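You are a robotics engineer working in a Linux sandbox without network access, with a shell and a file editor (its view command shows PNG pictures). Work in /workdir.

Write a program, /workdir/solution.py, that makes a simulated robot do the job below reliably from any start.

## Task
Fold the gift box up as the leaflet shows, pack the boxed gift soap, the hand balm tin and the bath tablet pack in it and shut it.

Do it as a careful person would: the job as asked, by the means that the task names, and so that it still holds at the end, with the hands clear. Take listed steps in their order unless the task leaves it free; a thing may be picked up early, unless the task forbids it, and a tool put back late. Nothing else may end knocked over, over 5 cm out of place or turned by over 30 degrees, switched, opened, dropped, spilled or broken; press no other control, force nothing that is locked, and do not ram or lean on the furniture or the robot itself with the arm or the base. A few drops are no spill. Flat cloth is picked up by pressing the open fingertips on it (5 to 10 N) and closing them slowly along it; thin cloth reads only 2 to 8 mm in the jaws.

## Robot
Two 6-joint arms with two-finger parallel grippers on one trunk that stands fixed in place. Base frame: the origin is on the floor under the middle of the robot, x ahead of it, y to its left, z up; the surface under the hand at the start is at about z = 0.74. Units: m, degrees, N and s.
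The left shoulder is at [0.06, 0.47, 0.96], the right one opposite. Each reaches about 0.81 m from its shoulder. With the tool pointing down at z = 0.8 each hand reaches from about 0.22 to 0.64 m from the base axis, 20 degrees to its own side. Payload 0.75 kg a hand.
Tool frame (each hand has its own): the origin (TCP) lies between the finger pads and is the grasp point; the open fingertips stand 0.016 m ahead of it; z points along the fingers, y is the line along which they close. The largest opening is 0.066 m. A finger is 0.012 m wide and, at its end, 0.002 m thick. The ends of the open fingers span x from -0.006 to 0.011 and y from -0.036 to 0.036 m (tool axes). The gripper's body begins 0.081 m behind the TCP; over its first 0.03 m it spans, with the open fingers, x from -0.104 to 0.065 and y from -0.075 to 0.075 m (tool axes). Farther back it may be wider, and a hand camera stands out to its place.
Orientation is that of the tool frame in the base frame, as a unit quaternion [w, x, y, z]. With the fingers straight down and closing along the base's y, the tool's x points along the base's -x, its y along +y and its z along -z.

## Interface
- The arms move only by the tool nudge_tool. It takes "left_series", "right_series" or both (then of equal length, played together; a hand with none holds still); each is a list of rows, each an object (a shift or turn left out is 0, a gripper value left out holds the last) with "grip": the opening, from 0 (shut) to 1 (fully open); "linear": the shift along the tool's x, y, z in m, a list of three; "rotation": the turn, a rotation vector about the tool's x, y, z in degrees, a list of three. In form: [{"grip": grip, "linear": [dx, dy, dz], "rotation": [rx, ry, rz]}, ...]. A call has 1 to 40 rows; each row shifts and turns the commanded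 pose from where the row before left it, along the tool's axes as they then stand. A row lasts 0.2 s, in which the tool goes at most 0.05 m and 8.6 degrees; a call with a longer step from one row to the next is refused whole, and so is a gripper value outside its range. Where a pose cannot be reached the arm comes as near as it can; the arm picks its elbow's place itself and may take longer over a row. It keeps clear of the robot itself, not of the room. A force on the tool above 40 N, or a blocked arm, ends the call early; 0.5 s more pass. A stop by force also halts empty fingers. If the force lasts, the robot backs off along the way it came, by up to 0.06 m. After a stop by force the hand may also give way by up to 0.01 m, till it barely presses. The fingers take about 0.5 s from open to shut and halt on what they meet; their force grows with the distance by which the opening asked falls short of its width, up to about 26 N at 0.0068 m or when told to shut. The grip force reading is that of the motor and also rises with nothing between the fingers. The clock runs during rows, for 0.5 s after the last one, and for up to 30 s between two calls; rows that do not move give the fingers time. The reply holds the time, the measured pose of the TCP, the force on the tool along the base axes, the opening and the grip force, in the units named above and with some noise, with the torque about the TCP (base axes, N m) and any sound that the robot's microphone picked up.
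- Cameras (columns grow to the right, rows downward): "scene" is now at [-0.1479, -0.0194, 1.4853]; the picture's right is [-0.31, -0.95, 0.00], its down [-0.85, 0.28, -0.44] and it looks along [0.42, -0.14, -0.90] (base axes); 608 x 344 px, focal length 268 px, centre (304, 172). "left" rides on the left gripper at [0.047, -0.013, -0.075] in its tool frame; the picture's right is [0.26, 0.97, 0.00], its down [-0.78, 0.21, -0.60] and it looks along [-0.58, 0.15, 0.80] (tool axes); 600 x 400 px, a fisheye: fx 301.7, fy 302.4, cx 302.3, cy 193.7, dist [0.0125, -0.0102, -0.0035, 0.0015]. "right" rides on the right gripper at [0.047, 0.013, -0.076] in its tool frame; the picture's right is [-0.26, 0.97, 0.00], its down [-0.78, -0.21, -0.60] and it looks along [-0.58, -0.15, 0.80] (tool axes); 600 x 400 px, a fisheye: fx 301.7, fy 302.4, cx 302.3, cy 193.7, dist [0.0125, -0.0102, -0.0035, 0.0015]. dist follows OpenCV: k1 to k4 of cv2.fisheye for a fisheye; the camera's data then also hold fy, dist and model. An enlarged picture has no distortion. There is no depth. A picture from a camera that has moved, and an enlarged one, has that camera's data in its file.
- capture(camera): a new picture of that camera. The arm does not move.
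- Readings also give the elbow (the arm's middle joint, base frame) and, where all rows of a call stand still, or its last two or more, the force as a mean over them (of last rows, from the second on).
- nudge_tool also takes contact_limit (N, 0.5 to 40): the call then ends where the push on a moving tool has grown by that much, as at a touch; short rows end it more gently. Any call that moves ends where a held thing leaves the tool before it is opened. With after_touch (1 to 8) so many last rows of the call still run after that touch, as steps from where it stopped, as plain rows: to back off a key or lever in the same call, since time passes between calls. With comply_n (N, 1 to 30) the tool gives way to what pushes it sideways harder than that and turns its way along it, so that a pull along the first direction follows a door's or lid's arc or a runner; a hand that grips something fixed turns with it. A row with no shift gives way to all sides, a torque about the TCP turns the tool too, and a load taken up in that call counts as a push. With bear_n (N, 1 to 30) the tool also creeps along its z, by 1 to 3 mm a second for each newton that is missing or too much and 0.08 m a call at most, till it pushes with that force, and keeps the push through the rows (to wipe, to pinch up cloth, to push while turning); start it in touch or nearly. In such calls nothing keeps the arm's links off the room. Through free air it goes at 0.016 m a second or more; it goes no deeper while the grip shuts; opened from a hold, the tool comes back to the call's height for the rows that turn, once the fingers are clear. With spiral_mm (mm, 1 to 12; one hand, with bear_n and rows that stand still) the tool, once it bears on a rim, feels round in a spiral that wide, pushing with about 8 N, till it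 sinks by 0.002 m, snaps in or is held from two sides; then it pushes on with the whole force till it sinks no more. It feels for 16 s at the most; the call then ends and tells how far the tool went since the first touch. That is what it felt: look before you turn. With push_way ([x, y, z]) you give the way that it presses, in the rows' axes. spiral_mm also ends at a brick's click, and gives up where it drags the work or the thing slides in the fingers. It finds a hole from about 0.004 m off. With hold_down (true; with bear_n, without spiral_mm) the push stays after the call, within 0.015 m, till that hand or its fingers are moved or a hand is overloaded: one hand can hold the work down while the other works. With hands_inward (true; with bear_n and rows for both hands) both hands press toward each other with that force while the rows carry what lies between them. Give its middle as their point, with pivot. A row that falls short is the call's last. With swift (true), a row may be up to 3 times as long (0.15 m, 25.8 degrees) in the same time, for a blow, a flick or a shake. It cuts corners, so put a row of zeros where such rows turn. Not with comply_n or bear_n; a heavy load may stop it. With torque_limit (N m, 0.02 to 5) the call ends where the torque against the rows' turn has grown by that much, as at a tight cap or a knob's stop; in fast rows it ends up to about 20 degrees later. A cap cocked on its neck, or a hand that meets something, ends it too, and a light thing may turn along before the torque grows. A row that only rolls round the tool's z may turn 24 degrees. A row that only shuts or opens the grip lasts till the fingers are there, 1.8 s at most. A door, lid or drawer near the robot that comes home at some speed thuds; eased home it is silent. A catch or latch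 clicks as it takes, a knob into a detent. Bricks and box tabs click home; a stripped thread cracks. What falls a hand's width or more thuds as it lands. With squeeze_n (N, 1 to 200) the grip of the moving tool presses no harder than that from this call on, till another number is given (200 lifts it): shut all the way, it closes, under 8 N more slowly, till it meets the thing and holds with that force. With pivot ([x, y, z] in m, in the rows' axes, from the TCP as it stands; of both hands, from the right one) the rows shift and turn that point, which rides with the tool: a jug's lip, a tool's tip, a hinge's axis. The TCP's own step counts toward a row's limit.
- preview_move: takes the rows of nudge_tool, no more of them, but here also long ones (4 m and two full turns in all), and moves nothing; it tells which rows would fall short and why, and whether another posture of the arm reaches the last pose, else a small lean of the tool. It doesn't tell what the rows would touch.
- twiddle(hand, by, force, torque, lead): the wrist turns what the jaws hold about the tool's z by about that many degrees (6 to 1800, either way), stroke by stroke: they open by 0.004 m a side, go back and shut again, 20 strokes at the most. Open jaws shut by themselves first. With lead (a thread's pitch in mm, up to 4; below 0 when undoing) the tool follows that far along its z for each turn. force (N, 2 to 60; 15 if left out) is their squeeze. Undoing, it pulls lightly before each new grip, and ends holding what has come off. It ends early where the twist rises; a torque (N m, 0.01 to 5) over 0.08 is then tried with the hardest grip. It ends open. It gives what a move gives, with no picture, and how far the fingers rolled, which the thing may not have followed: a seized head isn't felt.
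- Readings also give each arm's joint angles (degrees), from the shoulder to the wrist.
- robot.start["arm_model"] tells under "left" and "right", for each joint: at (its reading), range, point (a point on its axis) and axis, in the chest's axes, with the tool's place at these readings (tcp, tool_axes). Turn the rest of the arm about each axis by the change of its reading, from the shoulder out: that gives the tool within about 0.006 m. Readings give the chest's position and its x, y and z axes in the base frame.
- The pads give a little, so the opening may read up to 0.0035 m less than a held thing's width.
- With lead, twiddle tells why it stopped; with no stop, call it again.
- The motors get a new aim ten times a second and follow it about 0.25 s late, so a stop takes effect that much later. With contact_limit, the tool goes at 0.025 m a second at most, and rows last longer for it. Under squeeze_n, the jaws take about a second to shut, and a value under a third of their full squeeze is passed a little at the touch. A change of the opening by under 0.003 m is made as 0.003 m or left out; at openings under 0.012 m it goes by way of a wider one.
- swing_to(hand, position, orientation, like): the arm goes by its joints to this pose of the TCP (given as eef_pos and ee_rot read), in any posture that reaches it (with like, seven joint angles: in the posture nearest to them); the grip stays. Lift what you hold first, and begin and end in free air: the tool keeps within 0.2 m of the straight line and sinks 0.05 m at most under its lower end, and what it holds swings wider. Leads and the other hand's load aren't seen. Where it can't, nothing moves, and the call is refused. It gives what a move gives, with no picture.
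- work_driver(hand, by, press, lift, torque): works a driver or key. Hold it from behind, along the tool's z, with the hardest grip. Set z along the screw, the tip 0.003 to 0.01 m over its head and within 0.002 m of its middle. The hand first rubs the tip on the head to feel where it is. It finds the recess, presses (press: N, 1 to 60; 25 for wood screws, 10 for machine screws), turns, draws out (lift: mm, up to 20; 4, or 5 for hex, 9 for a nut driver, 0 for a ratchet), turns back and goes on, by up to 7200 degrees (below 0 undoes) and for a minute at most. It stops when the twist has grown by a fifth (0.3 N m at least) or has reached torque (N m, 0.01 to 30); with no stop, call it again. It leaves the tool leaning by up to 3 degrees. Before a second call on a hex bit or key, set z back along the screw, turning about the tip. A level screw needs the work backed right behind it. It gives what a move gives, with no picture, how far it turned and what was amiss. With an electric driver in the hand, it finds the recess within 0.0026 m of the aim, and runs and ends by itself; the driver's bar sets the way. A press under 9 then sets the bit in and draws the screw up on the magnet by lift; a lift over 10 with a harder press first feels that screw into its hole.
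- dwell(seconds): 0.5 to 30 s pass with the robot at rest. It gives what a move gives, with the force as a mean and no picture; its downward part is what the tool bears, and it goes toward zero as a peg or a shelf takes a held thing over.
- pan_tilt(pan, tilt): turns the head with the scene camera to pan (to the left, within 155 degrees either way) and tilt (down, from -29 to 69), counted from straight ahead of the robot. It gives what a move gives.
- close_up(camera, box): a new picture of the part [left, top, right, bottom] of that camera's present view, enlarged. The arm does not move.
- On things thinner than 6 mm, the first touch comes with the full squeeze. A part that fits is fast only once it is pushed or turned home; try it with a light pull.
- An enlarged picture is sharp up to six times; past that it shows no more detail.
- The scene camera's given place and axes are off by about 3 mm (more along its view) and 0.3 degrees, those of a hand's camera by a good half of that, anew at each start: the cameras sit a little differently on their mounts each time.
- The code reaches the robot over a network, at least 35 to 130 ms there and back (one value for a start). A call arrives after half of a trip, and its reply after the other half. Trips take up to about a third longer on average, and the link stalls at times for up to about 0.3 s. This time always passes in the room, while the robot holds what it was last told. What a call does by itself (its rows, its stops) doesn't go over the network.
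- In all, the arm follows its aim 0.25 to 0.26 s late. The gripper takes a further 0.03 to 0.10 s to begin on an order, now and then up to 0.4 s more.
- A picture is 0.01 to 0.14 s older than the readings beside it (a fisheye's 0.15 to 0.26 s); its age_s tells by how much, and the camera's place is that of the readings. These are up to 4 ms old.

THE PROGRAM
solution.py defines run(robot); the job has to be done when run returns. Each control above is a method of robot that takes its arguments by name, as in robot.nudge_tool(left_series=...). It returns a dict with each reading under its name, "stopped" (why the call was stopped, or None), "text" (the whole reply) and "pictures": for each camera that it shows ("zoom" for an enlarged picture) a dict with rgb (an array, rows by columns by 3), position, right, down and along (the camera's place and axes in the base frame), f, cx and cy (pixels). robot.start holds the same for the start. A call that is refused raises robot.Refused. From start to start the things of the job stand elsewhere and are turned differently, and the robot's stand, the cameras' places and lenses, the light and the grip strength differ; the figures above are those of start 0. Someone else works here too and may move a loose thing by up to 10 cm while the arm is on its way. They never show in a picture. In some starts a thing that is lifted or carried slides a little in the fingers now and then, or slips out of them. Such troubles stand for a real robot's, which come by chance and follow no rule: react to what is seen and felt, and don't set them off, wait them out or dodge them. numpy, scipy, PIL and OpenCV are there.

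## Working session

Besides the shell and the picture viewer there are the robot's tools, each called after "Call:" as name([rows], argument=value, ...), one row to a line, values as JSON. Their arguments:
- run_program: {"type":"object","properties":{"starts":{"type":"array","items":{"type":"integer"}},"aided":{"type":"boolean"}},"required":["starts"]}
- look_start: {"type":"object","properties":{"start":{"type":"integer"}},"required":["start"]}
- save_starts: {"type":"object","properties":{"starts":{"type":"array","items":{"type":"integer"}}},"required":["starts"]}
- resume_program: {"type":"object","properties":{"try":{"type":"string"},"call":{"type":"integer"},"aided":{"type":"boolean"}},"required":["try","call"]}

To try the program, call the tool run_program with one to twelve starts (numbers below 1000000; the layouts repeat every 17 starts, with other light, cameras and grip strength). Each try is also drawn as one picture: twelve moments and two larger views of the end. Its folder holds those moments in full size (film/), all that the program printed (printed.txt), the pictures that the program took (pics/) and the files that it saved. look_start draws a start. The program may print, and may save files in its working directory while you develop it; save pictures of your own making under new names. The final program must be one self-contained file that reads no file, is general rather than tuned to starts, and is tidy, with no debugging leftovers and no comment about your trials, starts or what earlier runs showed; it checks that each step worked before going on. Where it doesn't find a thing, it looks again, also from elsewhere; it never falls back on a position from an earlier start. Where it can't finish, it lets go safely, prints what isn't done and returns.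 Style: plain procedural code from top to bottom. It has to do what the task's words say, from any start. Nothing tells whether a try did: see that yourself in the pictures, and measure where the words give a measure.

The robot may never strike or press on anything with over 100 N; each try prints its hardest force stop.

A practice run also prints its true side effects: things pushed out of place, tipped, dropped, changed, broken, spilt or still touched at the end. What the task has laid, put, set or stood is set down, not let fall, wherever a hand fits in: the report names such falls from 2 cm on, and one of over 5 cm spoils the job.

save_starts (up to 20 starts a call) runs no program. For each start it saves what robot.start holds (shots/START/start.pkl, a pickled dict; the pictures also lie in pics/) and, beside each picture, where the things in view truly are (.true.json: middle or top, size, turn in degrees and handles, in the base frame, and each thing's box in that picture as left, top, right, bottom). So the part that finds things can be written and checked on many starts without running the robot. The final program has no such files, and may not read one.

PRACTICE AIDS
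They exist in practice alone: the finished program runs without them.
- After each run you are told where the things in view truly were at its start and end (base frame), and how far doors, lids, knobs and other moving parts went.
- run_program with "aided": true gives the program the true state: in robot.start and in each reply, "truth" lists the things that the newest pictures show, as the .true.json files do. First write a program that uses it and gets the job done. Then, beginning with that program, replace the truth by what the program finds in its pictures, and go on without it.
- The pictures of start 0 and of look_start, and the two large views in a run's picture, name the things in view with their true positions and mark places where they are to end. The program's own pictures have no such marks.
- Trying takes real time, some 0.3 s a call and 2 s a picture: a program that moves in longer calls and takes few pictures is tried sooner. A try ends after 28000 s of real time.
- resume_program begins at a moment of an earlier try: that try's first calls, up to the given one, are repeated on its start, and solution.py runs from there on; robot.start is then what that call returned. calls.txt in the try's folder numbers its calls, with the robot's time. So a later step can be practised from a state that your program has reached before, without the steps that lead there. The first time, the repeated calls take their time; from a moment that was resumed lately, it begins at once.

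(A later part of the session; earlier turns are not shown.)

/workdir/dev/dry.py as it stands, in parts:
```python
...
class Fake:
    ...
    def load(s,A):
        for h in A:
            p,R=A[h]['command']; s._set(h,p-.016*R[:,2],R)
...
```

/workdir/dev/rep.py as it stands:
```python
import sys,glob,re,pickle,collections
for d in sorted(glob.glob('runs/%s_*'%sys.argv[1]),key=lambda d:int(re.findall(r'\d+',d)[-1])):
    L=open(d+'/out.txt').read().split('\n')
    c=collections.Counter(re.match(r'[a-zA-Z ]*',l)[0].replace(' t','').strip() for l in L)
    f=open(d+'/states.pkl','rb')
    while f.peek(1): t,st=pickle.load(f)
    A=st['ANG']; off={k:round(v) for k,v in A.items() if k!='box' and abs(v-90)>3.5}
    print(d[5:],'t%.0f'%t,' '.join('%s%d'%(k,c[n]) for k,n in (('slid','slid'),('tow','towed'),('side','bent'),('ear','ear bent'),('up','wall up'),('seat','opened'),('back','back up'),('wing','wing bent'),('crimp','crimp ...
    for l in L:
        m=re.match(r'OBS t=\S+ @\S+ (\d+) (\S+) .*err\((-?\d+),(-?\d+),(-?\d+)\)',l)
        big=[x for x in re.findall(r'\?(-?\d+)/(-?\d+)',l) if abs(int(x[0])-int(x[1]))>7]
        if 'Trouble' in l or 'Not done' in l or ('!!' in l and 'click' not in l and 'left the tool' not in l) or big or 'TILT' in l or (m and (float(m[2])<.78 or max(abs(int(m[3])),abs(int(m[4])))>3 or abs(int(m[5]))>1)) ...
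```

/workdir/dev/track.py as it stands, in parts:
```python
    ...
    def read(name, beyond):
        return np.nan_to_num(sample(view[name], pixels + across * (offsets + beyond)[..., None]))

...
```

```bash
cd /workdir && python3 dev/rep.py 070; dev/lg 070 59 'bending the wings' | cut -c1-260 | tail -60
```

```text
070_start46 t1013 slid7 tow3 side2 ear4 up1 seat1 back1 wing2 crimp2 flap1 grip5 shut1 {'right lid wing': 94, 'left lid wing': 97}
     OBS t=1012.6 @(336,-18,-9) 251 0.84 D:88 P:73 moved(-1,-1,0) | err(1,2,1) P?73/88 
070_start47 t1027 slid5 tow4 side2 ear4 up1 seat1 back1 wing2 crimp2 flap1 grip5 shut1 {'right lid wing': 94, 'left lid wing': 95}
     OBS t=1027.3 @(332,-24,-9) 250 0.84 D:88 P:74 moved(-1,-5,-1) | err(1,2,0) P?74/88 
070_start48 t1201 slid8 tow6 side2 ear4 up1 seat1 back1 wing2 crimp2 flap1 grip7 shut1 {'right lid wing': 96, 'left lid wing': 96}
     OBS t=1201.1 @(321,-24,-9) 231 0.84 D:87 moved(-1,-4,-1) | err(2,1,0) P?76/88 
070_start49 t1109 slid8 tow2 side2 ear4 up1 seat1 back1 wing2 crimp2 flap1 grip6 shut1 {'right lid wing': 97, 'left lid wing': 96}
070_start50 t1000 slid5 tow5 side2 ear4 up1 seat1 back1 wing2 crimp2 flap1 grip5 shut1 {'right lid wing': 95, 'left lid wing': 96}
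     OBS t=1000.0 @(329,-30,-8) 244 0.83 D:88 P:72 moved(-1,-6,-1) | err(1,1,0) P?72/88 
070_start56 t1100 slid5 tow6 side2 ear4 up1 seat1 back1 wing2 crimp2 flap1 grip6 shut1 {'left lid wing': 96}
070_start59 t1012 slid6 tow3 side2 ear4 up1 seat1 back1 wing2 crimp2 flap1 grip5 shut1 {'right lid wing': 96, 'left lid wing': 97}
     OBS t=580.1 @(399,74,-1) 234 0.97 lf:98 moved(1,1,0) | err(1,0,0) lf?98/90 
     OBS t=597.0 @(399,74,-1) 231 0.98 lf:98 moved(0,0,0) | err(1,0,0) lf?98/90 
     OBS t=1012.2 @(324,-20,-8) 238 0.83 D:86 P:74 moved(0,0,0) | err(0,2,0) P?74/91 
070_start61 t1038 slid8 tow2 side2 ear4 up1 seat1 back1 wing2 crimp2 flap1 grip6 shut1 {'right lid wing': 96, 'left lid wing': 97}
     OBS t=1038.0 @(335,-25,-8) 273 0.85 D:88 P:72 moved(-1,-4,0) | err(1,1,0) P?72/88 
  !! stopped in row 1 (left hand): the held thing left the tool; the commanded pose is now the measured one
crimped 678 l(62,217,108) e(5,3,3) f(5,2,-4) o10 box=398,77,1 y0 rw=162
OBS 689 @(398,75,1) 263 0.98 rw:96 moved(-1,1,1) | err(1,0,0) 
plan 12 -> 22 at [360.  40.  -4.] 689 
OBS 703 @(398,75,1) 276 0.95  moved(0,0,0) | err(1,0,0) 
towed 711 r(4,-78,28) e(0,0,-2) f(0,0,-4) o9 box=362,42,3 y-4 I=90 B=37
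OBS 716 @(362,40,-4) 295 0.95 B:36 moved(2,0,0) | err(0,0,0) 
OBS 723 @(363,41,-4) 267 0.97  moved(1,1,0) | err(0,-1,0) 
wing bent 733 l(-68,208,115) e(-3,0,-1) f(-11,5,3) o2 lw=127 P=-3 D=4
OBS 745 @(363,41,-4) 295 0.97 lw:73 moved(0,0,0) | err(0,-1,0) 
plan -8 -> 22 at [380.  30.  -8.] 745 
OBS 755 @(364,42,-4) 296 0.97  moved(1,1,0) | err(0,-1,0) 
towed 763 r(5,-78,31) e(1,0,1) f(-4,-5,0) o9 box=386,32,6 y-8 t1 B=38
OBS 768 @(385,30,-8) 331 0.95 B:35 moved(5,0,0) | err(0,-1,0) 
OBS 774 @(385,30,-8) 290 0.98  moved(0,0,0) | err(0,-1,0) T=89
cornered 780 l(-74,213,105) e(1,-1,1) f(-4,0,-5) o58 lw=77
crimped 783 l(-60,215,99) e(-3,-3,-1) f(-10,1,3) o12 lw=164
OBS 795 @(385,30,-8) 285 0.98 lw:97 moved(0,0,0) | err(0,-1,0) 
==== bending the flap 795.6
flap bent 808 l(6,263,67) e(1,-1,1) f(-6,5,3) o2 P=133 D=-0 lw=97
OBS 820 @(385,30,-8) 286 0.98 B:29 P:78 moved(0,0,0) | err(0,0,0) 
==== packing the gifts 820.6
plan -9 -> 20 at [320. -20.  -8.] 828 P=77
OBS 842 @(385,30,-8) 303 0.96  moved(0,0,0) | err(0,0,0) 
towed 849 r(5,-78,29) e(0,0,-1) f(5,7,-4) o9 box=325,-18,2 y-8 I=92
OBS 854 @(324,-20,-8) 335 0.95  moved(4,0,0) | err(0,0,0) 
OBS 858 @(324,-20,-8) 290 0.97  moved(0,0,0) | err(0,0,0) 
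pressed 16 865 r(-29,-77,55) e(1,-2,-1) f(0,1,18) o19 I=90
OBS 869 @(324,-20,-8) 325 0.95  moved(0,0,0) | err(0,0,0) 
pack soap 18 (180, -10, 180) 869 
SIGHT soap 0.89 (1,-1) dyaw 0
gripped 883 r(160,-208,2) e(-1,-1,-3) f(1,2,1) o48 
OBS 884 @(324,-20,-8) 325 0.95  moved(0,0,0) | err(0,0,0) 
down 893 r(24,20,6) e(1,-2,-2) f(-1,-3,2) o48 
OBS 899 @(324,-20,-8) 331 0.95  moved(0,0,0) | err(0,0,0) 
pack tin 20 (105, -5, 0) 899 
SIGHT tin 0.83 (2,-1) dyaw 0
gripped 912 r(44,-242,5) e(-3,-2,-1) f(-1,2,2) o47 
OBS 914 @(324,-20,-8) 321 0.95  moved(0,0,0) | err(0,0,0) 
down 921 r(-37,25,7) e(0,0,-1) f(-1,-2,3) o47 
OBS 926 @(324,-20,-8) 325 0.96  moved(0,0,0) | err(0,0,0) 
pack tablets 22 (0, 0, 0) 926 
SIGHT tablets 0.79 (3,-2) dyaw -1
gripped 939 r(216,-303,4) e(-2,-2,-2) f(-4,-1,3) o35 
OBS 940 @(324,-20,-8) 333 0.95  moved(0,0,0) | err(0,0,0) 
down 948 r(-18,-28,10) e(0,0,2) f(-1,1,3) o35 
OBS 953 @(324,-20,-8) 324 0.95  moved(0,0,0) | err(0,0,0) 
==== shutting the lid 953.3
OBS 959 @(324,-20,-8) 313 0.95  moved(0,0,0) | err(0,0,0) 
pushed 972 l(2,-16,140) e(2,0,0) f(-8,11,-1) o50 r(2,-80,56) e(2,0,1) f(-3,-9,16) o50 box=326,-17,1 y-8 D=50
OBS 979 @(325,-20,-8) 161 0.95 B:90 D:62 rb:90 lb:90 moved(0,0,0) | err(0,-1,-1) 
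blocked 990 l(0,86,42) e(0,0,1) f(-5,7,2) o50 r(4,-55,107) e(-1,0,-2) f(0,1,3) o39 box=325,-18,1 y-8 P=82 D=63
  !! stopped in row 9 (right hand): the held thing left the tool; the commanded pose is now the measured one
entered 997 l(1,85,41) e(1,-1,0) f(-2,4,-1) o50 r(5,-58,72) e(0,3,6) f(3,4,-4) o23 box=325,-20,1 y-8 P=118 B=89 D=81
pressed 999 l(3,85,41) e(3,0,0) f(3,-1,0) o50 r(5,-74,70) e(1,4,6) f(-4,-6,2) o46 P=94 D=83
pressed 1000 l(3,85,41) e(3,0,0) f(2,-3,1) o50 r(4,-76,59) e(0,3,5) f(0,1,3) o46 P=92 D=88
pressed 1001 l(3,85,41) e(3,0,0) f(3,-2,0) o50 r(3,-78,55) e(-1,0,1) f(1,2,4) o46 B=90 P=91 D=90
OBS 1012 @(324,-20,-8) 238 0.83 D:86 P:74 moved(0,0,0) | err(0,2,0) P?74/91 
PRINT The gift box is folded, packed and shut.
==== end 1012.2
```

View /workdir/runs/070_start59/film.png

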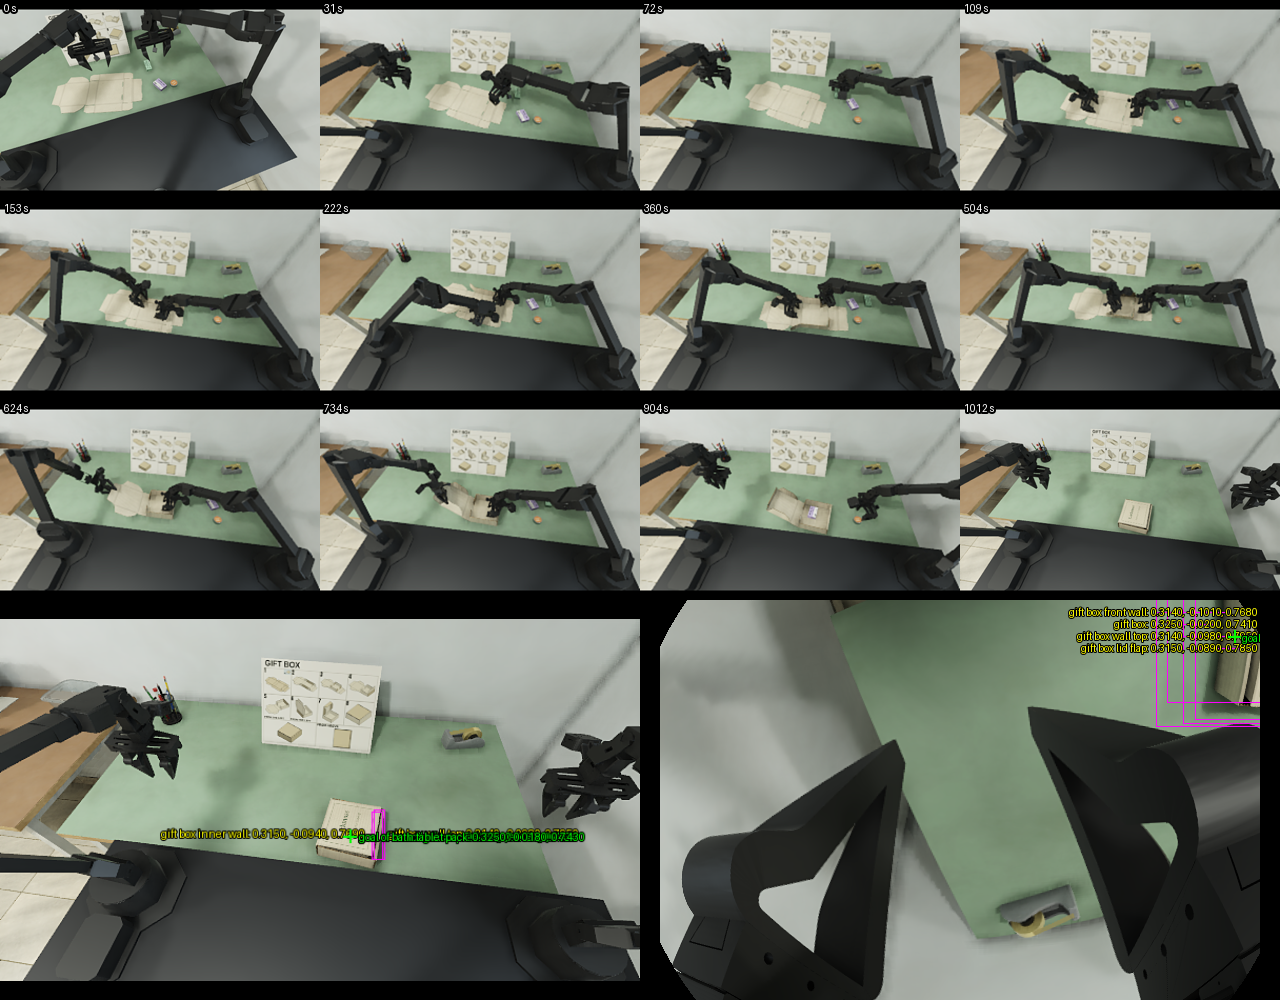

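```bash
cd /workdir && for s in 46 47 48 49 50 56 59 61; do echo "== $s"; dev/lg 070 $s 'shutting the lid' | cut -c1-200 | tail -9; done; cat dev/dbg.py; cat dev/rep.py
```

```text
== 46
OBS 981 @(336,-16,-8) 154 0.94 B:90 D:61 rb:90 lb:90 moved(0,0,0) | err(0,0,0) 
blocked 992 l(1,86,42) e(1,0,1) f(-5,4,2) o50 r(3,-56,109) e(-1,-2,-2) f(-2,-2,3) o39 P=79 D=62
entered 997 l(1,84,43) e(1,-2,1) f(-4,6,2) o50 r(4,-59,66) e(0,1,0) f(1,0,-4) o23 box=340,-18,1 y-8 P=122 D=81
pressed 1000 l(1,83,43) e(1,-3,1) f(-3,3,1) o50 r(4,-78,63) e(-1,1,-1) f(-3,-6,1) o46 box=339,-21,1 y-9 P=94 D=85
pressed 1001 l(1,83,43) e(1,-3,1) f(-3,3,1) o50 r(3,-79,51) e(-1,-1,-4) f(-1,-1,4) o46 P=90 D=90
pressed 1002 l(1,83,43) e(1,-3,1) f(-3,2,2) o50 r(2,-82,47) e(-3,-3,-7) f(1,1,3) o46 P=88 D=92
OBS 1012 @(336,-18,-9) 251 0.84 D:88 P:73 moved(-1,-1,0) | err(1,2,1) P?73/88 
PRINT The gift box is folded, packed and shut.
==== end 1012.6
== 47
OBS 995 @(333,-19,-8) 153 0.93 B:90 D:62 rb:90 lb:90 moved(1,1,0) | err(0,0,0) 
blocked 1007 l(0,86,41) e(0,0,-1) f(-6,6,3) o50 r(5,-56,109) e(1,-1,0) f(1,1,4) o39 P=79 D=63
entered 1011 l(1,84,41) e(1,-2,0) f(-6,7,2) o50 r(4,-59,66) e(-1,1,-1) f(0,-3,-4) o24 box=338,-20,1 y-8 P=114 D=82
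pressed 1014 l(1,84,42) e(1,-2,0) f(-3,3,2) o50 r(4,-77,63) e(-1,1,-1) f(-4,-6,3) o46 box=337,-26,1 y-9 P=94 D=85
pressed 1015 l(1,84,42) e(1,-2,0) f(-4,4,2) o50 r(4,-79,53) e(0,0,-2) f(1,0,4) o46 P=90 D=90
pressed 1016 l(1,84,42) e(1,-2,0) f(-4,3,2) o50 r(2,-82,48) e(-2,-4,-6) f(-1,-3,5) o46 P=88 D=92
OBS 1027 @(332,-24,-9) 250 0.84 D:88 P:74 moved(-1,-5,-1) | err(1,2,0) P?74/88 
PRINT The gift box is folded, packed and shut.
==== end 1027.3
== 48
OBS 1169 @(322,-20,-8) 141 0.95 B:90 D:61 rb:90 lb:90 moved(0,0,0) | err(1,-1,0) 
blocked 1180 l(1,85,42) e(1,0,1) f(-5,5,2) o50 r(5,-53,113) e(1,0,0) f(0,1,4) o39 P=82
entered 1185 l(1,83,42) e(1,-3,1) f(-5,6,2) o50 r(5,-60,66) e(0,0,0) f(-1,-4,-2) o23 box=322,-22,1 y-8 P=120 D=81
pressed 1188 l(0,83,42) e(0,-3,0) f(-5,5,3) o50 r(4,-79,63) e(-1,-1,-1) f(-4,-6,1) o46 box=320,-26,1 y-9 P=94 D=86
pressed 1189 l(0,83,42) e(0,-3,0) f(-6,5,3) o50 r(3,-80,53) e(-1,-2,-2) f(0,-1,3) o46 P=90 D=90
pressed 1190 l(0,83,42) e(0,-3,0) f(-5,5,2) o50 r(3,-81,49) e(-2,-3,-5) f(2,4,5) o46 P=88 D=92
OBS 1201 @(321,-24,-9) 231 0.84 D:87 moved(-1,-4,-1) | err(2,1,0) P?76/88 
PRINT The gift box is folded, packed and shut.
==== end 1201.1
== 49
OBS 1076 @(335,-19,-8) 129 0.93 B:90 D:60 rb:90 lb:90 moved(1,0,0) | err(1,-1,0) 
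blocked 1087 l(-2,85,43) e(-2,-1,2) f(-6,5,3) o50 r(6,-54,114) e(2,-1,-1) f(0,0,3) o39 P=82 D=60
entered 1093 l(-1,82,43) e(-1,-3,2) f(-6,5,3) o50 r(5,-59,67) e(1,1,0) f(0,-2,-4) o23 box=338,-21,1 y-8 P=127 D=80
pressed 1096 l(-1,83,43) e(-1,-3,2) f(-4,2,3) o50 r(4,-78,63) e(0,1,-1) f(-2,-6,2) o46 box=337,-22,1 y-8 P=94 D=85
pressed 1097 l(-1,83,43) e(-1,-3,2) f(-4,3,3) o50 r(4,-79,53) e(0,0,-2) f(2,2,2) o46 P=90 D=90
pressed 1097 l(-1,83,43) e(-1,-3,2) f(-4,3,2) o50 r(3,-81,48) e(-2,-2,-6) f(1,1,4) o46 P=88 D=92
OBS 1108 @(335,-20,-8) 246 0.83 D:87 P:90 moved(-1,-1,0) | err(2,1,0) 
PRINT The gift box is folded, packed and shut.
==== end 1108.7
== 50
OBS 970 @(330,-23,-7) 153 0.94 B:90 D:63 rb:90 lb:90 moved(1,1,0) | err(0,0,0) 
blocked 981 l(1,86,40) e(1,0,-2) f(-5,5,2) o50 r(6,-55,109) e(2,1,1) f(1,1,4) o39 P=80 D=63
entered 985 l(1,84,40) e(1,-1,-2) f(-4,5,1) o50 r(4,-60,66) e(0,1,0) f(-1,-2,-3) o22 box=331,-25,1 y-7 P=110 D=82
pressed 987 l(0,84,40) e(0,-2,-1) f(-5,4,0) o50 r(4,-78,63) e(0,0,0) f(-4,-7,2) o47 box=330,-33,1 y-8 P=94 D=86
pressed 988 l(0,84,40) e(0,-2,-1) f(-5,4,0) o50 r(3,-78,53) e(-1,1,-2) f(1,2,3) o47 P=89 D=91
pressed 989 l(0,84,40) e(0,-2,-1) f(-6,3,0) o50 r(3,-80,49) e(-2,-2,-5) f(1,1,5) o47 P=88 D=92
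OBS 1000 @(329,-30,-8) 244 0.83 D:88 P:72 moved(-1,-6,-1) | err(1,1,0) P?72/88 
PRINT The gift box is folded, packed and shut.
==== end 1000.0
== 56
OBS 1068 @(326,-16,-9) 144 0.95 B:90 D:61 rb:90 lb:90 moved(1,1,0) | err(2,-1,0) 
blocked 1079 l(1,87,39) e(1,2,-2) f(-5,5,3) o50 r(4,-54,112) e(0,0,-1) f(0,0,4) o39 P=82 D=62
entered 1084 l(0,84,41) e(0,-2,0) f(-4,5,2) o50 r(4,-59,67) e(-1,2,0) f(1,-2,-4) o24 P=113 D=82
pressed 1087 l(1,84,40) e(1,-1,-1) f(-3,3,1) o50 r(3,-77,63) e(-1,2,-1) f(-3,-5,2) o46 box=329,-24,1 y-10 P=93 D=86
pressed 1088 l(1,84,40) e(1,-1,-1) f(-2,3,1) o50 r(3,-77,53) e(-1,1,-2) f(0,0,2) o46 P=89 D=91
pressed 1089 l(1,84,40) e(1,-1,-1) f(-4,3,1) o50 r(3,-79,49) e(-2,0,-5) f(1,2,7) o46 D=92
OBS 1099 @(324,-19,-10) 240 0.86 D:87 P:88 moved(-1,-3,-1) | err(2,2,0) 
PRINT The gift box is folded, packed and shut.
==== end 1099.7
== 59
blocked 990 l(0,86,42) e(0,0,1) f(-5,7,2) o50 r(4,-55,107) e(-1,0,-2) f(0,1,3) o39 box=325,-18,1 y-8 P=82 D=63
  !! stopped in row 9 (right hand): the held thing left the tool; the commanded pose is now the measured one
entered 997 l(1,85,41) e(1,-1,0) f(-2,4,-1) o50 r(5,-58,72) e(0,3,6) f(3,4,-4) o23 box=325,-20,1 y-8 P=118 B=89 D=81
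pressed 999 l(3,85,41) e(3,0,0) f(3,-1,0) o50 r(5,-74,70) e(1,4,6) f(-4,-6,2) o46 P=94 D=83
pressed 1000 l(3,85,41) e(3,0,0) f(2,-3,1) o50 r(4,-76,59) e(0,3,5) f(0,1,3) o46 P=92 D=88
pressed 1001 l(3,85,41) e(3,0,0) f(3,-2,0) o50 r(3,-78,55) e(-1,0,1) f(1,2,4) o46 B=90 P=91 D=90
OBS 1012 @(324,-20,-8) 238 0.83 D:86 P:74 moved(0,0,0) | err(0,2,0) P?74/91 
PRINT The gift box is folded, packed and shut.
==== end 1012.2
== 61
OBS 1006 @(336,-21,-8) 164 0.95 B:90 D:62 rb:90 lb:90 moved(1,0,0) | err(1,-1,0) 
blocked 1018 l(-1,85,41) e(-1,0,0) f(-6,6,2) o50 r(5,-55,109) e(1,0,0) f(0,1,4) o39 P=79 D=63
entered 1022 l(-1,83,42) e(-1,-2,1) f(-6,6,2) o50 r(4,-60,66) e(0,0,-1) f(0,-3,-2) o24 box=334,-24,1 y-8 P=110 D=82
pressed 1025 l(0,82,42) e(0,-3,1) f(-4,3,2) o50 r(3,-78,62) e(-1,0,-2) f(-2,-8,2) o46 box=334,-28,1 y-8 P=94 D=86
pressed 1026 l(0,82,42) e(0,-3,1) f(-4,3,0) o50 r(2,-78,54) e(-2,0,-1) f(2,1,3) o46 P=90 D=90
pressed 1027 l(0,82,42) e(0,-3,1) f(-4,3,1) o50 r(1,-80,48) e(-3,-2,-6) f(-2,-3,6) o46 P=88 D=92
OBS 1038 @(335,-25,-8) 273 0.85 D:88 P:72 moved(-1,-4,0) | err(1,1,0) P?72/88 
PRINT The gift box is folded, packed and shut.
==== end 1038.0


import pickle, base64, os
np.set_printoptions(precision=1, suppress=True, linewidth=220)
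DRY=bool(os.environ.get('DRY'))
ANG = {}; CAM={}; GAUGE={}; OUT=[]; DATA=[]
SHORT = {'left side':'L','right side':'R','left front ear':'lf','right front ear':'rf','left back ear':'lb','right back ear':'rb','front wall':'F','wall top':'T','inner wall':'I','back wall':'B','lid':'D','lid flap':'P','left lid wing':'lw','right lid wing':'rw'}
def truth():
    out=[]
    for t in LAST.get('truth',[]):
        n=t['name'][9:]
        if n in SHORT and 'now' in t:
            if abs(t['now']-ANG.get(n,0))>=.9: out.append('%s=%.0f'%(SHORT[n],t['now'])); ANG[n]=t['now']
        if t['name']=='gift box':
            b=(t['centre'],t['yaw'],t['tilt'])
            if b!=ANG.get('box'): out.append('box=%.0f,%.0f,%.0f y%.0f t%.0f'%(*np.array(b[0])*1000-[0,0,740],b[1],b[2])); ANG['box']=b
    return ' '.join(out)
B=at; inB=in_box
def tool(a,b,c): return posture(a,b,c,BOX['yaw'])
def F(x,y,z): return rz(BOX['yaw'])@np.array([x,y,z],float)
def log(*a):
    OUT.append(' '.join(str(x) for x in a)); open('out.txt','w').write('\n'.join(OUT)+'\n')
def iv(v): return '(%s)'%','.join('%.0f'%(x+0) for x in np.round(v)+0)
def say(tag,*hands):
    s='%s t=%.1f '%(tag,LAST['time_s'])
    for h in hands:
        s+='%s%s e%s f%s o%.0f '%(h[0],iv(inB(where(h)[0])),iv(rz(-BOX['yaw'])@(where(h)[0]-goal(h)[0])*1000),iv(rz(-BOX['yaw'])@LAST[h+'_contact_force']),LAST[h+'_opening']*1000)
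    log(s+truth())
def snap(robot,x=0,y=0,z=30,size=130):
    c=SCENE['view']; d=B(x,y,z)-c['position']; k=c['f']/(d@c['along'])
    u,v=c['cx']+k*d@c['right'],c['cy']+k*d@c['down']; w=size/1000*k
    robot.close_up(camera='scene',box=[int(u-w*1.5),int(v-w*.85),int(u+w*1.5),int(v+w*.85)])
KEEP=['ARM','BOX','MOUNT','ANG','GAUGE','GIFTS','HELD']
def save_room():
    pickle.dump((ROOM,{a:b for a,b in SCENE['view'].items() if a not in('rgb','light','green','warm','red')}),open('room.pkl','wb'))
def save_state():
    pickle.dump((LAST['time_s'],{k:globals()[k] for k in KEEP if k in globals()}),open('states.pkl','ab'))
def load_state(robot):
    import zlib
    for k,v in pickle.loads(zlib.decompress(base64.b64decode(STATE))).items(): globals()[k].update(v)
    for k in ROOM: ROOM[k]=ROOM[k].astype('f4')
    save_room()
    for k in GIFTS.values(): k.setdefault('misses',0)
    for h in HANDS: ARM[h].setdefault('goal',pose(*forward(h,ARM[h]['aim']+ARM[h]['offset']),1.0))
    if 'left_eef_pos' in robot.start and not DRY: note(robot.start)
    elif not DRY: note(robot.dwell(seconds=.5))
    else: robot.load(ARM); note(robot.dwell(seconds=.5))
_note=note
STD=('time_s','left_','right_','chest','head pan','left joints allow','right joints allow','stops so far')
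def note(reply):
    extra=[l for l in reply['text'].split('\n') if l and not l.startswith(STD)]
    if extra: log('  !! '+' | '.join(extra)[:400])
    _note(reply)
    if not DRY: save_state()
    return reply
def ang(k):
    if DRY: return -35
    for t in LAST.get('truth',[]):
        if SHORT.get(t['name'][9:])==k: return t['now']
    return ANG.get({v:n for n,v in SHORT.items()}[k],0)
def true_box():
    for t in LAST.get('truth',[]):
        if t['name']=='gift box': return np.array([t['centre'][0],t['centre'][1],t['yaw']])
def follow_truth():
    t=true_box()
    if t is None: return
    if 'd' not in GAUGE: GAUGE['d']=np.array([BOX['x'],BOX['y'],BOX['yaw']])-t
    BOX['x'],BOX['y'],BOX['yaw']=t+GAUGE['d']
import sys,glob,re,pickle,collections
for d in sorted(glob.glob('runs/%s_*'%sys.argv[1]),key=lambda d:int(re.findall(r'\d+',d)[-1])):
    L=open(d+'/out.txt').read().split('\n')
    c=collections.Counter(re.match(r'[a-zA-Z ]*',l)[0].replace(' t','').strip() for l in L)
    f=open(d+'/states.pkl','rb')
    while f.peek(1): t,st=pickle.load(f)
    A=st['ANG']; off={k:round(v) for k,v in A.items() if k!='box' and abs(v-90)>3.5}
    print(d[5:],'t%.0f'%t,' '.join('%s%d'%(k,c[n]) for k,n in (('slid','slid'),('tow','towed'),('side','bent'),('ear','ear bent'),('up','wall up'),('seat','opened'),('back','back up'),('wing','wing bent'),('crimp','crimped'),('flap','flap bent'),('grip','gripped'),('shut','entered'))),off)
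    for l in L:
        m=re.match(r'OBS t=\S+ @\S+ (\d+) (\S+) .*err\((-?\d+),(-?\d+),(-?\d+)\)',l)
        big=[x for x in re.findall(r'\?(-?\d+)/(-?\d+)',l) if abs(int(x[0])-int(x[1]))>7]
        if 'Trouble' in l or 'Not done' in l or ('!!' in l and 'click' not in l and 'left the tool' not in l) or big or 'TILT' in l or (m and (float(m[2])<.78 or max(abs(int(m[3])),abs(int(m[4])))>3 or abs(int(m[5]))>1)): print('    ',l[:170])
```

```bash
cd /workdir && python3 - <<'E'
import pickle,glob
for r in sorted(glob.glob('runs/070_*')+glob.glob('runs/064_*')):
    f=sorted(glob.glob(r+'/obs_*_box.pkl'))[-1]
    d=pickle.load(open(f,'rb'))
    a=d['angles']
    T={t['name']:t for t in d['truth']}
    print(r[5:],{k:round(a[k],1) for k in ('back','lid','flap','right wing','left wing','top','inner')},'fit',round(d['fit']['lid'],1),[ (k[9:],round(1000*T[k]['centre'][2]-740,1)) for k in T if 'lid' in k])
E
ls runs/070_start59 | head -30; ls runs/070_start59/pics | tail -3
```

```text
064_start34 {'back': 90.5, 'lid': 92.4, 'flap': 87.8, 'right wing': 97.3, 'left wing': 99.1, 'top': 90.0, 'inner': 89.2} fit 87.6 [('lid flap', 26.0)]
064_start35 {'back': 90.2, 'lid': 92.2, 'flap': 88.0, 'right wing': 93.6, 'left wing': 99.0, 'top': 90.0, 'inner': 89.2} fit 87.7 [('lid flap', 33.0)]
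064_start36 {'back': 90.5, 'lid': 92.1, 'flap': 88.1, 'right wing': 96.0, 'left wing': 100.1, 'top': 90.7, 'inner': 88.6} fit 87.7 [('lid flap', 33.0)]
064_start37 {'back': 90.5, 'lid': 92.0, 'flap': 88.2, 'right wing': 95.4, 'left wing': 97.4, 'top': 90.3, 'inner': 88.9} fit 87.7 [('lid flap', 34.0)]
064_start38 {'back': 90.4, 'lid': 91.9, 'flap': 88.4, 'right wing': 98.5, 'left wing': 99.9, 'top': 90.3, 'inner': 88.9} fit 88.0 [('lid flap', 34.0)]
064_start39 {'back': 90.5, 'lid': 92.0, 'flap': 88.3, 'right wing': 90.6, 'left wing': 98.2, 'top': 90.3, 'inner': 88.9} fit 88.0 [('lid flap', 34.0)]
064_start40 {'back': 90.5, 'lid': 90.9, 'flap': 88.4, 'right wing': 98.8, 'left wing': 100.5, 'top': 90.1, 'inner': 89.1} fit 87.6 [('lid flap', 26.0)]
064_start41 {'back': 90.5, 'lid': 92.1, 'flap': 88.1, 'right wing': 96.6, 'left wing': 97.5, 'top': 88.7, 'inner': 89.8} fit 87.8 [('lid flap', 33.0)]
064_start42 {'back': 90.5, 'lid': 92.0, 'flap': 88.2, 'right wing': 97.0, 'left wing': 103.3, 'top': 90.1, 'inner': 88.7} fit 87.8 [('lid flap', 35.0)]
064_start43 {'back': 90.5, 'lid': 91.7, 'flap': 88.5, 'right wing': 96.8, 'left wing': 100.1, 'top': 89.5, 'inner': 90.2} fit 87.8 [('lid flap', 34.0)]
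064_start44 {'back': 0.0, 'lid': 0.0, 'flap': 0.0, 'right wing': 0.0, 'left wing': 0.0, 'top': 0.0, 'inner': 0.0} fit 0.0 [('left lid wing', 1.0), ('lid', 1.0), ('lid flap', 1.0), ('right lid wing', 1.0)]
064_start45 {'back': 90.5, 'lid': 91.3, 'flap': 89.0, 'right wing': 98.6, 'left wing': 97.8, 'top': 89.1, 'inner': 90.1} fit 87.5 [('lid flap', 36.0)]
070_start46 {'back': 90.5, 'lid': 92.0, 'flap': 88.3, 'right wing': 93.8, 'left wing': 97.1, 'top': 88.9, 'inner': 90.5} fit 87.7 [('lid flap', 34.0)]
070_start47 {'back': 90.5, 'lid': 92.1, 'flap': 88.2, 'right wing': 94.4, 'left wing': 95.3, 'top': 89.0, 'inner': 90.3} fit 87.8 [('lid flap', 34.0)]
070_start48 {'back': 90.5, 'lid': 91.9, 'flap': 88.4, 'right wing': 95.5, 'left wing': 95.7, 'top': 90.3, 'inner': 88.9} fit 87.3 [('lid flap', 34.0)]
070_start49 {'back': 90.4, 'lid': 91.9, 'flap': 88.3, 'right wing': 97.0, 'left wing': 96.3, 'top': 90.8, 'inner': 88.4} fit 87.4 [('lid flap', 35.0)]
070_start50 {'back': 90.4, 'lid': 92.1, 'flap': 88.1, 'right wing': 94.7, 'left wing': 95.9, 'top': 90.3, 'inner': 88.9} fit 87.5 [('lid flap', 35.0)]
070_start56 {'back': 90.3, 'lid': 92.1, 'flap': 88.0, 'right wing': 92.5, 'left wing': 95.7, 'top': 89.4, 'inner': 89.8} fit 87.4 [('lid flap', 35.0)]
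070_start59 {'back': 90.0, 'lid': 89.5, 'flap': 90.6, 'right wing': 95.5, 'left wing': 96.6, 'top': 88.8, 'inner': 90.4} fit 86.2 [('lid flap', 45.0)]
070_start61 {'back': 90.5, 'lid': 92.2, 'flap': 88.1, 'right wing': 95.7, 'left wing': 97.1, 'top': 89.6, 'inner': 90.2} fit 87.7 [('lid flap', 34.0)]
calls.txt
film
film.png
obs_0039_gifts.pkl
obs_0063_box.pkl
obs_0063_gifts.pkl
obs_0088_box.pkl
obs_0088_gifts.pkl
obs_0099_box.pkl
obs_0105_box.pkl
obs_0121_box.pkl
obs_0128_box.pkl
obs_0168_box.pkl
obs_0187_box.pkl
obs_0193_box.pkl
obs_0206_box.pkl
obs_0212_box.pkl
obs_0242_box.pkl
obs_0257_box.pkl
obs_0263_box.pkl
obs_0278_box.pkl
obs_0284_box.pkl
obs_0307_box.pkl
obs_0324_box.pkl
obs_0329_box.pkl
obs_0342_box.pkl
obs_0348_box.pkl
obs_0371_box.pkl
obs_0386_box.pkl
obs_0391_box.pkl
620_zoom.png
639_zoom.json
639_zoom.png
```

```bash
cd /workdir && python3 - <<'E'
import pickle,glob,numpy as np
from PIL import Image
ims=[]
for r in ['070_start59','070_start61','070_start48','064_start34']:
    f=sorted(glob.glob('runs/'+r+'/obs_*_box.pkl'))[-1]
    d=pickle.load(open(f,'rb'))
    print(r,d['view']['rgb'].shape)
    for t in d['truth']:
        if any(k in t['name'] for k in ('lid','back wall')): print('  ',{k:v for k,v in t.items() if k not in('box',)})
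    print('  ',[t['name'][9:] for t in d['truth']])
    ims.append(np.array(Image.fromarray(d['view']['rgb']).resize((900,int(900*d['view']['rgb'].shape[0]/d['view']['rgb'].shape[1])))))
h=min(i.shape[0] for i in ims); ims=[i[:h] for i in ims]
Image.fromarray(np.vstack([np.hstack(ims[:2]),np.hstack(ims[2:])])).save('tmp/ends.png')
E
```

```text
070_start59 (344, 608, 3)
   {'name': 'gift box lid flap', 'centre': [0.315, -0.089, 0.785], 'handles': [[0.315, -0.09, 0.77]], 'moves': 'turns', 'axis': [0.99, -0.14, 0.0], 'pivot': [0.315, -0.088, 0.807], 'now': 90.6, 'shut_open': [90.0, 0.0]}
   ['', 't soap', 'inside', ' tin', 'et pack', 'wall top', 'front wall', 'lid flap', 'right front ear', 'inner wall', 'left front ear', 'left back ear']
070_start61 (344, 608, 3)
   {'name': 'gift box lid flap', 'centre': [0.323, -0.097, 0.774], 'handles': [[0.323, -0.098, 0.759]], 'moves': 'turns', 'axis': [0.99, -0.15, 0.0], 'pivot': [0.323, -0.096, 0.796], 'now': 87.7, 'shut_open': [90.0, 0.0]}
   ['', 't soap', 'inside', ' tin', 'et pack', 'wall top', 'front wall', 'right front ear', 'inner wall', 'lid flap', 'left front ear']
070_start48 (344, 608, 3)
   {'name': 'gift box lid flap', 'centre': [0.309, -0.096, 0.774], 'handles': [[0.309, -0.096, 0.759]], 'moves': 'turns', 'axis': [0.99, -0.16, 0.0], 'pivot': [0.309, -0.095, 0.796], 'now': 87.9, 'shut_open': [90.0, 0.0]}
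   ['', 't soap', 'inside', ' tin', 'et pack', 'wall top', 'front wall', 'right front ear', 'inner wall', 'lid flap', '']
064_start34 (344, 608, 3)
   {'name': 'gift box lid flap', 'centre': [0.321, -0.098, 0.766], 'handles': [[0.321, -0.098, 0.751]], 'moves': 'turns', 'axis': [0.99, -0.15, 0.0], 'pivot': [0.321, -0.097, 0.788], 'now': 87.3, 'shut_open': [90.0, 0.0]}
   ['', 't soap', 'inside', ' tin', 'et pack', 'wall top', 'front wall', 'right front ear', 'inner wall', 'lid flap', 'left front ear']
```

View /workdir/tmp/ends.png

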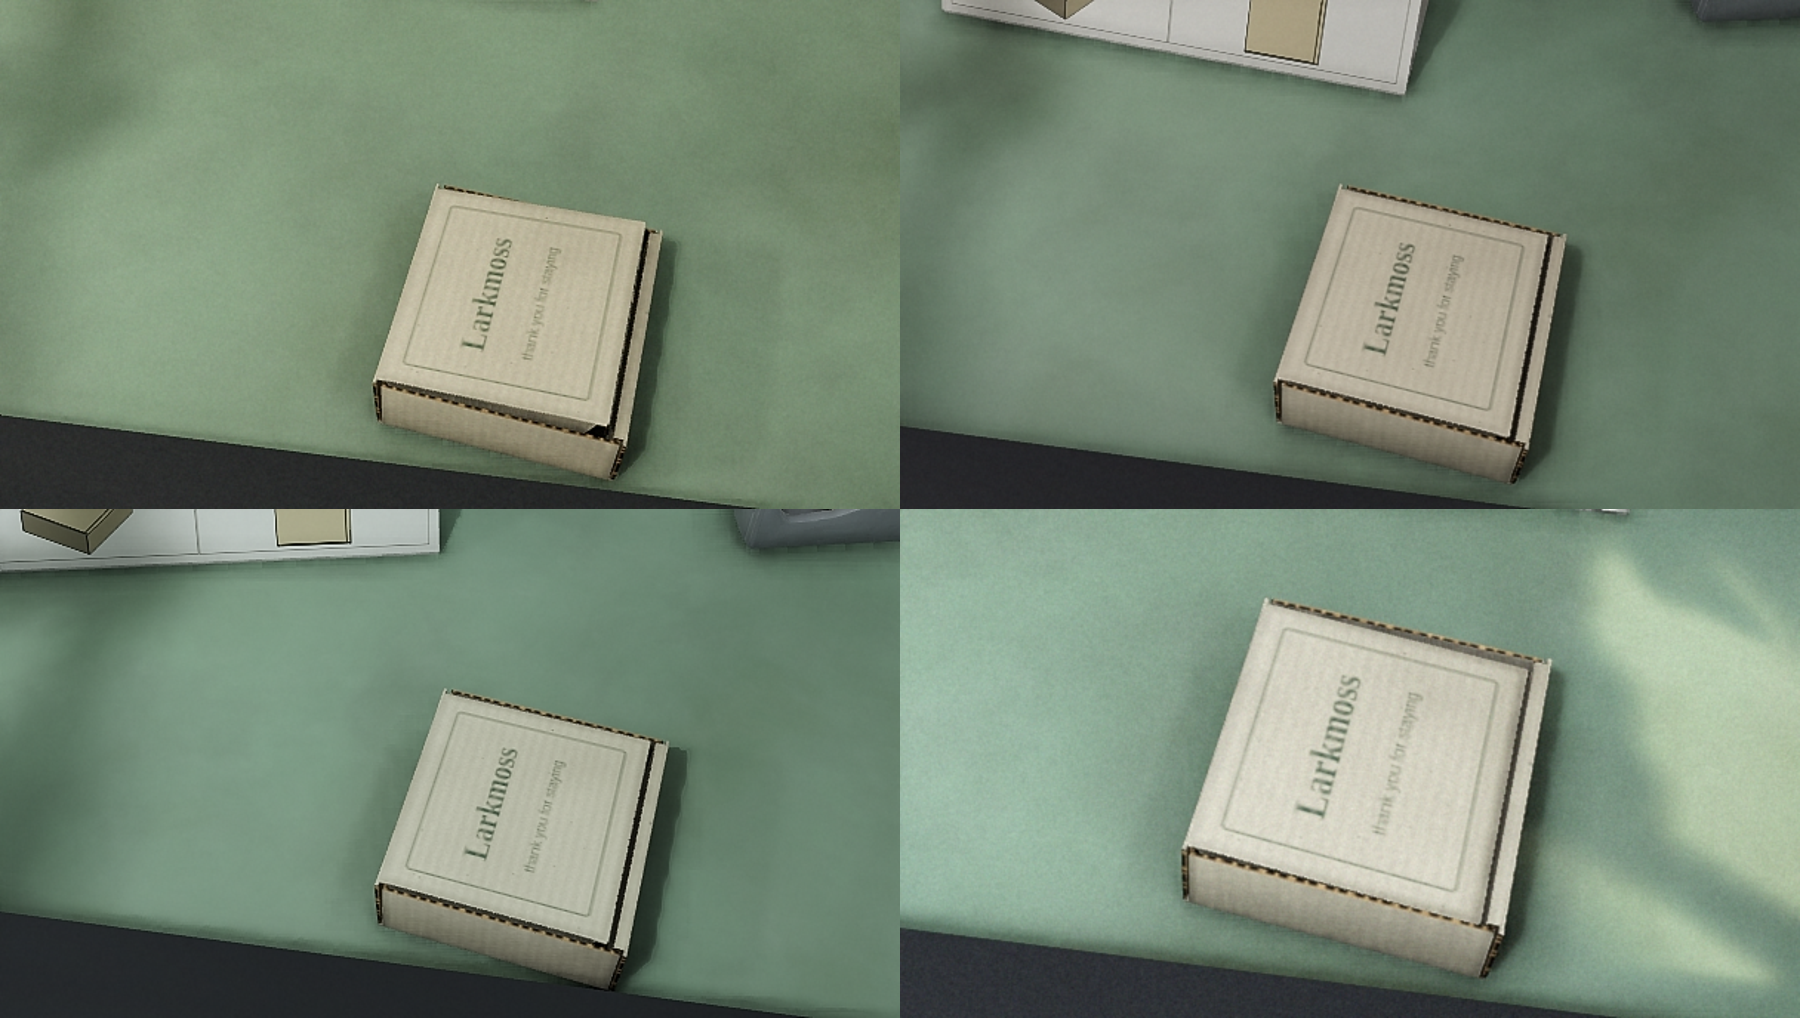

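```bash
cd /workdir && cat > tmp/stops.py <<'E'
import pickle,glob,re,numpy as np,sys
np.set_printoptions(precision=2,suppress=True,linewidth=200)
g={}
exec(''.join(open('dev/%s.py'%p).read() for p in ('kin','motion')),g)
for d in sorted(glob.glob('runs/070_*')+glob.glob('runs/064_*')+glob.glob('runs/063_*')):
    L=open(d+'/out.txt').read().split('\n')
    for i,l in enumerate(L):
        if 'left the tool' in l:
            print(d[5:],l[5:40],'|',L[i-1][:22],'|',L[i+1][:110])
E
python3 tmp/stops.py; grep -n -m3 -B1 -A1 'stopped' runs/070_start59/calls.txt | cut -c1-200; head -5 runs/070_start59/calls.txt
```

```text
063_start21 stopped in row 13 (left hand): the  | cornered t=868.6 l(77, |   !! stopped in row 1 (left hand): the held thing left the tool; the commanded pose is now the measured one
063_start21 stopped in row 1 (left hand): the h |   !! stopped in row 13 |   !! stopped in row 1 (left hand): the held thing left the tool; the commanded pose is now the measured one
063_start21 stopped in row 1 (left hand): the h |   !! stopped in row 1  |   !! stopped in row 1 (left hand): the held thing left the tool; the commanded pose is now the measured one
063_start21 stopped in row 1 (left hand): the h |   !! stopped in row 1  | crimped t=876.1 l(63,221,99) e(6,4,3) f(7,0,-3) o10 box=375,29,1 y1 t0 rw=160
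063_start21 stopped in row 3 (right hand): the  | gripped t=1051.5 r(4,- | down t=1053.5 r(7,-229,85) e(0,0,0) f(2,1,0) o30 
063_start29 stopped in row 13 (left hand): the  | cornered t=883.1 l(74, | crimped t=887.5 l(61,215,104) e(4,2,3) f(6,1,-4) o9 box=388,48,1 y-5 t0 rw=165
063_start31 stopped in row 13 (left hand): the  | cornered t=835.1 l(76, | crimped t=839.8 l(62,217,101) e(5,3,2) f(5,1,-4) o5 box=339,30,1 y5 t0 rw=172 D=-2
063_start31 stopped in row 13 (left hand): the  | cornered t=938.8 l(-74 | crimped t=943.3 l(-55,214,101) e(2,-1,2) f(-4,0,-2) o10 box=366,50,1 y-13 t0 lw=166
064_start34 stopped in row 13 (left hand): the  | cornered t=660.9 l(75, | crimped t=666.2 l(60,215,104) e(3,1,3) f(2,3,-3) o9 box=393,81,1 y-1 t0 rw=169 D=-1
064_start35 stopped in row 13 (left hand): the  | cornered t=760.7 l(74, | crimped t=765.0 l(63,219,100) e(6,3,4) f(9,0,-4) o10 box=386,22,1 y0 t0 rw=162 D=-2
064_start36 stopped in row 13 (left hand): the  | cornered t=647.4 l(76, | crimped t=652.2 l(61,213,107) e(4,0,7) f(8,0,0) o10 box=396,71,1 y-1 t0 rw=165
064_start36 stopped in row 13 (left hand): the  | cornered t=725.5 l(-74 | crimped t=729.8 l(-56,216,99) e(1,-2,4) f(6,-2,-6) o9 box=392,19,2 y-9 t0 lw=169 P=-1
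064_start37 stopped in row 13 (left hand): the  | cornered t=696.6 l(75, |   !! stopped in row 1 (left hand): the held thing left the tool; the commanded pose is now the measured one
064_start37 stopped in row 1 (left hand): the h |   !! stopped in row 13 | crimped t=702.2 l(61,212,107) e(4,-1,6) f(2,1,1) o10 box=403,72,1 y-1 t0 rw=165 D=-1
064_start37 stopped in row 13 (left hand): the  | cornered t=774.2 l(-75 |   !! stopped in row 1 (left hand): the held thing left the tool; the commanded pose is now the measured one
064_start37 stopped in row 1 (left hand): the h |   !! stopped in row 13 |   !! stopped in row 1 (left hand): the held thing left the tool; the commanded pose is now the measured one
064_start37 stopped in row 1 (left hand): the h |   !! stopped in row 1  | crimped t=780.8 l(-55,216,98) e(2,-2,4) f(0,-1,1) o10 box=402,20,2 y-10 t0 lw=166
064_start38 stopped in row 13 (left hand): the  | cornered t=763.2 l(75, | crimped t=768.0 l(62,218,101) e(5,2,4) f(8,0,-4) o9 box=373,28,1 y0 t0 rw=166
064_start38 stopped in row 13 (left hand): the  | cornered t=841.4 l(-75 | crimped t=846.6 l(-54,215,103) e(3,-1,6) f(4,0,0) o14 box=395,22,2 y-9 t0 lw=160
064_start39 stopped in row 13 (left hand): the  | cornered t=783.8 l(77, | crimped t=788.2 l(68,216,103) e(11,2,3) f(1,8,2) o10 box=365,-71,1 y20 t0 rw=157 D=-2
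064_start39 stopped in row 13 (left hand): the  | cornered t=889.6 l(-75 | crimped t=894.8 l(-54,212,107) e(3,-1,6) f(5,-1,0) o11 box=417,-1,2 y-6 t0 lw=165
064_start40 stopped in row 13 (left hand): the  | cornered t=709.0 l(75, | crimped t=713.7 l(61,217,103) e(4,4,2) f(4,2,-5) o9 box=375,36,1 y-3 t0 rw=167 D=-1
064_start40 stopped in row 13 (left hand): the  | cornered t=784.4 l(-74 |   !! stopped in row 1 (left hand): the held thing left the tool; the commanded pose is now the measured one
064_start40 stopped in row 1 (left hand): the h |   !! stopped in row 13 | crimped t=789.8 l(-56,214,102) e(1,-1,4) f(6,-2,-7) o9 box=391,23,2 y-9 t0 lw=169
064_start41 stopped in row 13 (left hand): the  | cornered t=788.3 l(76, | crimped t=793.4 l(64,218,100) e(7,2,3) f(2,3,0) o9 box=361,13,1 y17 t0 rw=165 D=-1
064_start41 stopped in row 13 (left hand): the  | cornered t=892.9 l(-75 | crimped t=897.8 l(-56,213,103) e(1,-2,5) f(2,-3,-6) o10 box=394,22,2 y-9 t0 lw=166
064_start42 stopped in row 13 (left hand): the  | cornered t=650.9 l(75, | crimped t=655.7 l(62,216,104) e(5,2,3) f(6,1,-6) o10 box=398,75,1 y0 t0 rw=165
064_start43 stopped in row 13 (left hand): the  | cornered t=702.5 l(-74 | crimped t=706.8 l(-56,213,105) e(1,-1,4) f(1,-1,-7) o9 box=386,45,3 y-9 t1 lw=169 D=-3
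064_start45 stopped in row 13 (left hand): the  | cornered t=728.0 l(76, | crimped t=732.7 l(63,218,101) e(6,4,1) f(8,2,-4) o9 rw=166
064_start45 stopped in row 13 (left hand): the  | cornered t=805.6 l(-75 | crimped t=810.2 l(-55,215,103) e(2,-1,5) f(2,-1,1) o14 box=396,24,2 y-9 t0 lw=160 P=-1
070_start46 stopped in row 13 (left hand): the  | cornered t=678.7 l(76, |   !! stopped in row 1 (left hand): the held thing left the tool; the commanded pose is now the measured one
070_start46 stopped in row 1 (left hand): the h |   !! stopped in row 13 | crimped t=684.5 l(61,219,105) e(4,3,2) f(7,2,0) o11 box=404,72,1 y0 t0 rw=162
070_start46 stopped in row 13 (left hand): the  | cornered t=784.5 l(-74 | crimped t=789.1 l(-53,216,104) e(5,-2,4) f(-1,0,-5) o12 box=391,30,2 y-10 t0 lw=164
070_start47 stopped in row 13 (left hand): the  | cornered t=719.7 l(76, | crimped t=724.4 l(63,221,101) e(6,2,3) f(5,3,0) o11 box=340,63,1 y1 t0 rw=161
070_start47 stopped in row 13 (left hand): the  | cornered t=797.8 l(-73 | crimped t=802.5 l(-54,215,106) e(3,-2,5) f(-2,-1,-6) o12 box=391,34,3 y-9 t1 lw=161 D=-1
070_start48 stopped in row 13 (left hand): the  | cornered t=969.4 l(-73 | crimped t=974.0 l(-55,216,104) e(2,-2,4) f(-2,-2,-6) o12 box=382,21,2 y-9 t1 lw=162
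070_start49 stopped in row 13 (left hand): the  | cornered t=789.8 l(77, | crimped t=794.3 l(62,215,110) e(5,1,6) f(8,0,-5) o10 box=387,56,1 y-3 t0 rw=164
070_start49 stopped in row 13 (left hand): the  | cornered t=866.8 l(-73 | crimped t=871.1 l(-56,216,104) e(1,-2,4) f(7,-1,-6) o11 box=388,33,2 y-9 t1 lw=165
070_start50 stopped in row 13 (left hand): the  | cornered t=782.0 l(-73 | crimped t=786.7 l(-54,216,106) e(4,-1,5) f(-1,-1,-6) o12 box=385,31,2 y-9 t1 lw=163 D=-1
070_start56 stopped in row 13 (left hand): the  | cornered t=866.9 l(-74 | crimped t=871.5 l(-55,216,102) e(2,-2,3) f(-4,-2,-1) o12 box=395,31,2 y-10 t0 lw=162
070_start59 stopped in row 13 (left hand): the  | cornered t=672.4 l(75, |   !! stopped in row 1 (left hand): the held thing left the tool; the commanded pose is now the measured one
070_start59 stopped in row 1 (left hand): the h |   !! stopped in row 13 | crimped t=678.2 l(62,217,108) e(5,3,3) f(5,2,-4) o10 box=398,77,1 y0 t0 rw=162
070_start59 stopped in row 9 (right hand): the  | blocked t=990.7 l(0,86 | entered t=997.2 l(1,85,41) e(1,-1,0) f(-2,4,-1) o50 r(5,-58,72) e(0,3,6) f(3,4,-4) o23 box=325,-20,1 y-8 t0 P=
070_start61 stopped in row 13 (left hand): the  | cornered t=739.6 l(75, | crimped t=744.0 l(62,213,111) e(4,-2,7) f(7,0,-4) o11 box=395,72,1 y-1 t0 rw=163 D=-1
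1 1.1 s dwell
2 3.1 s swing_to
3 4.8 s swing_to
4 6.1 s pan_tilt
5 6.2 s capture
```

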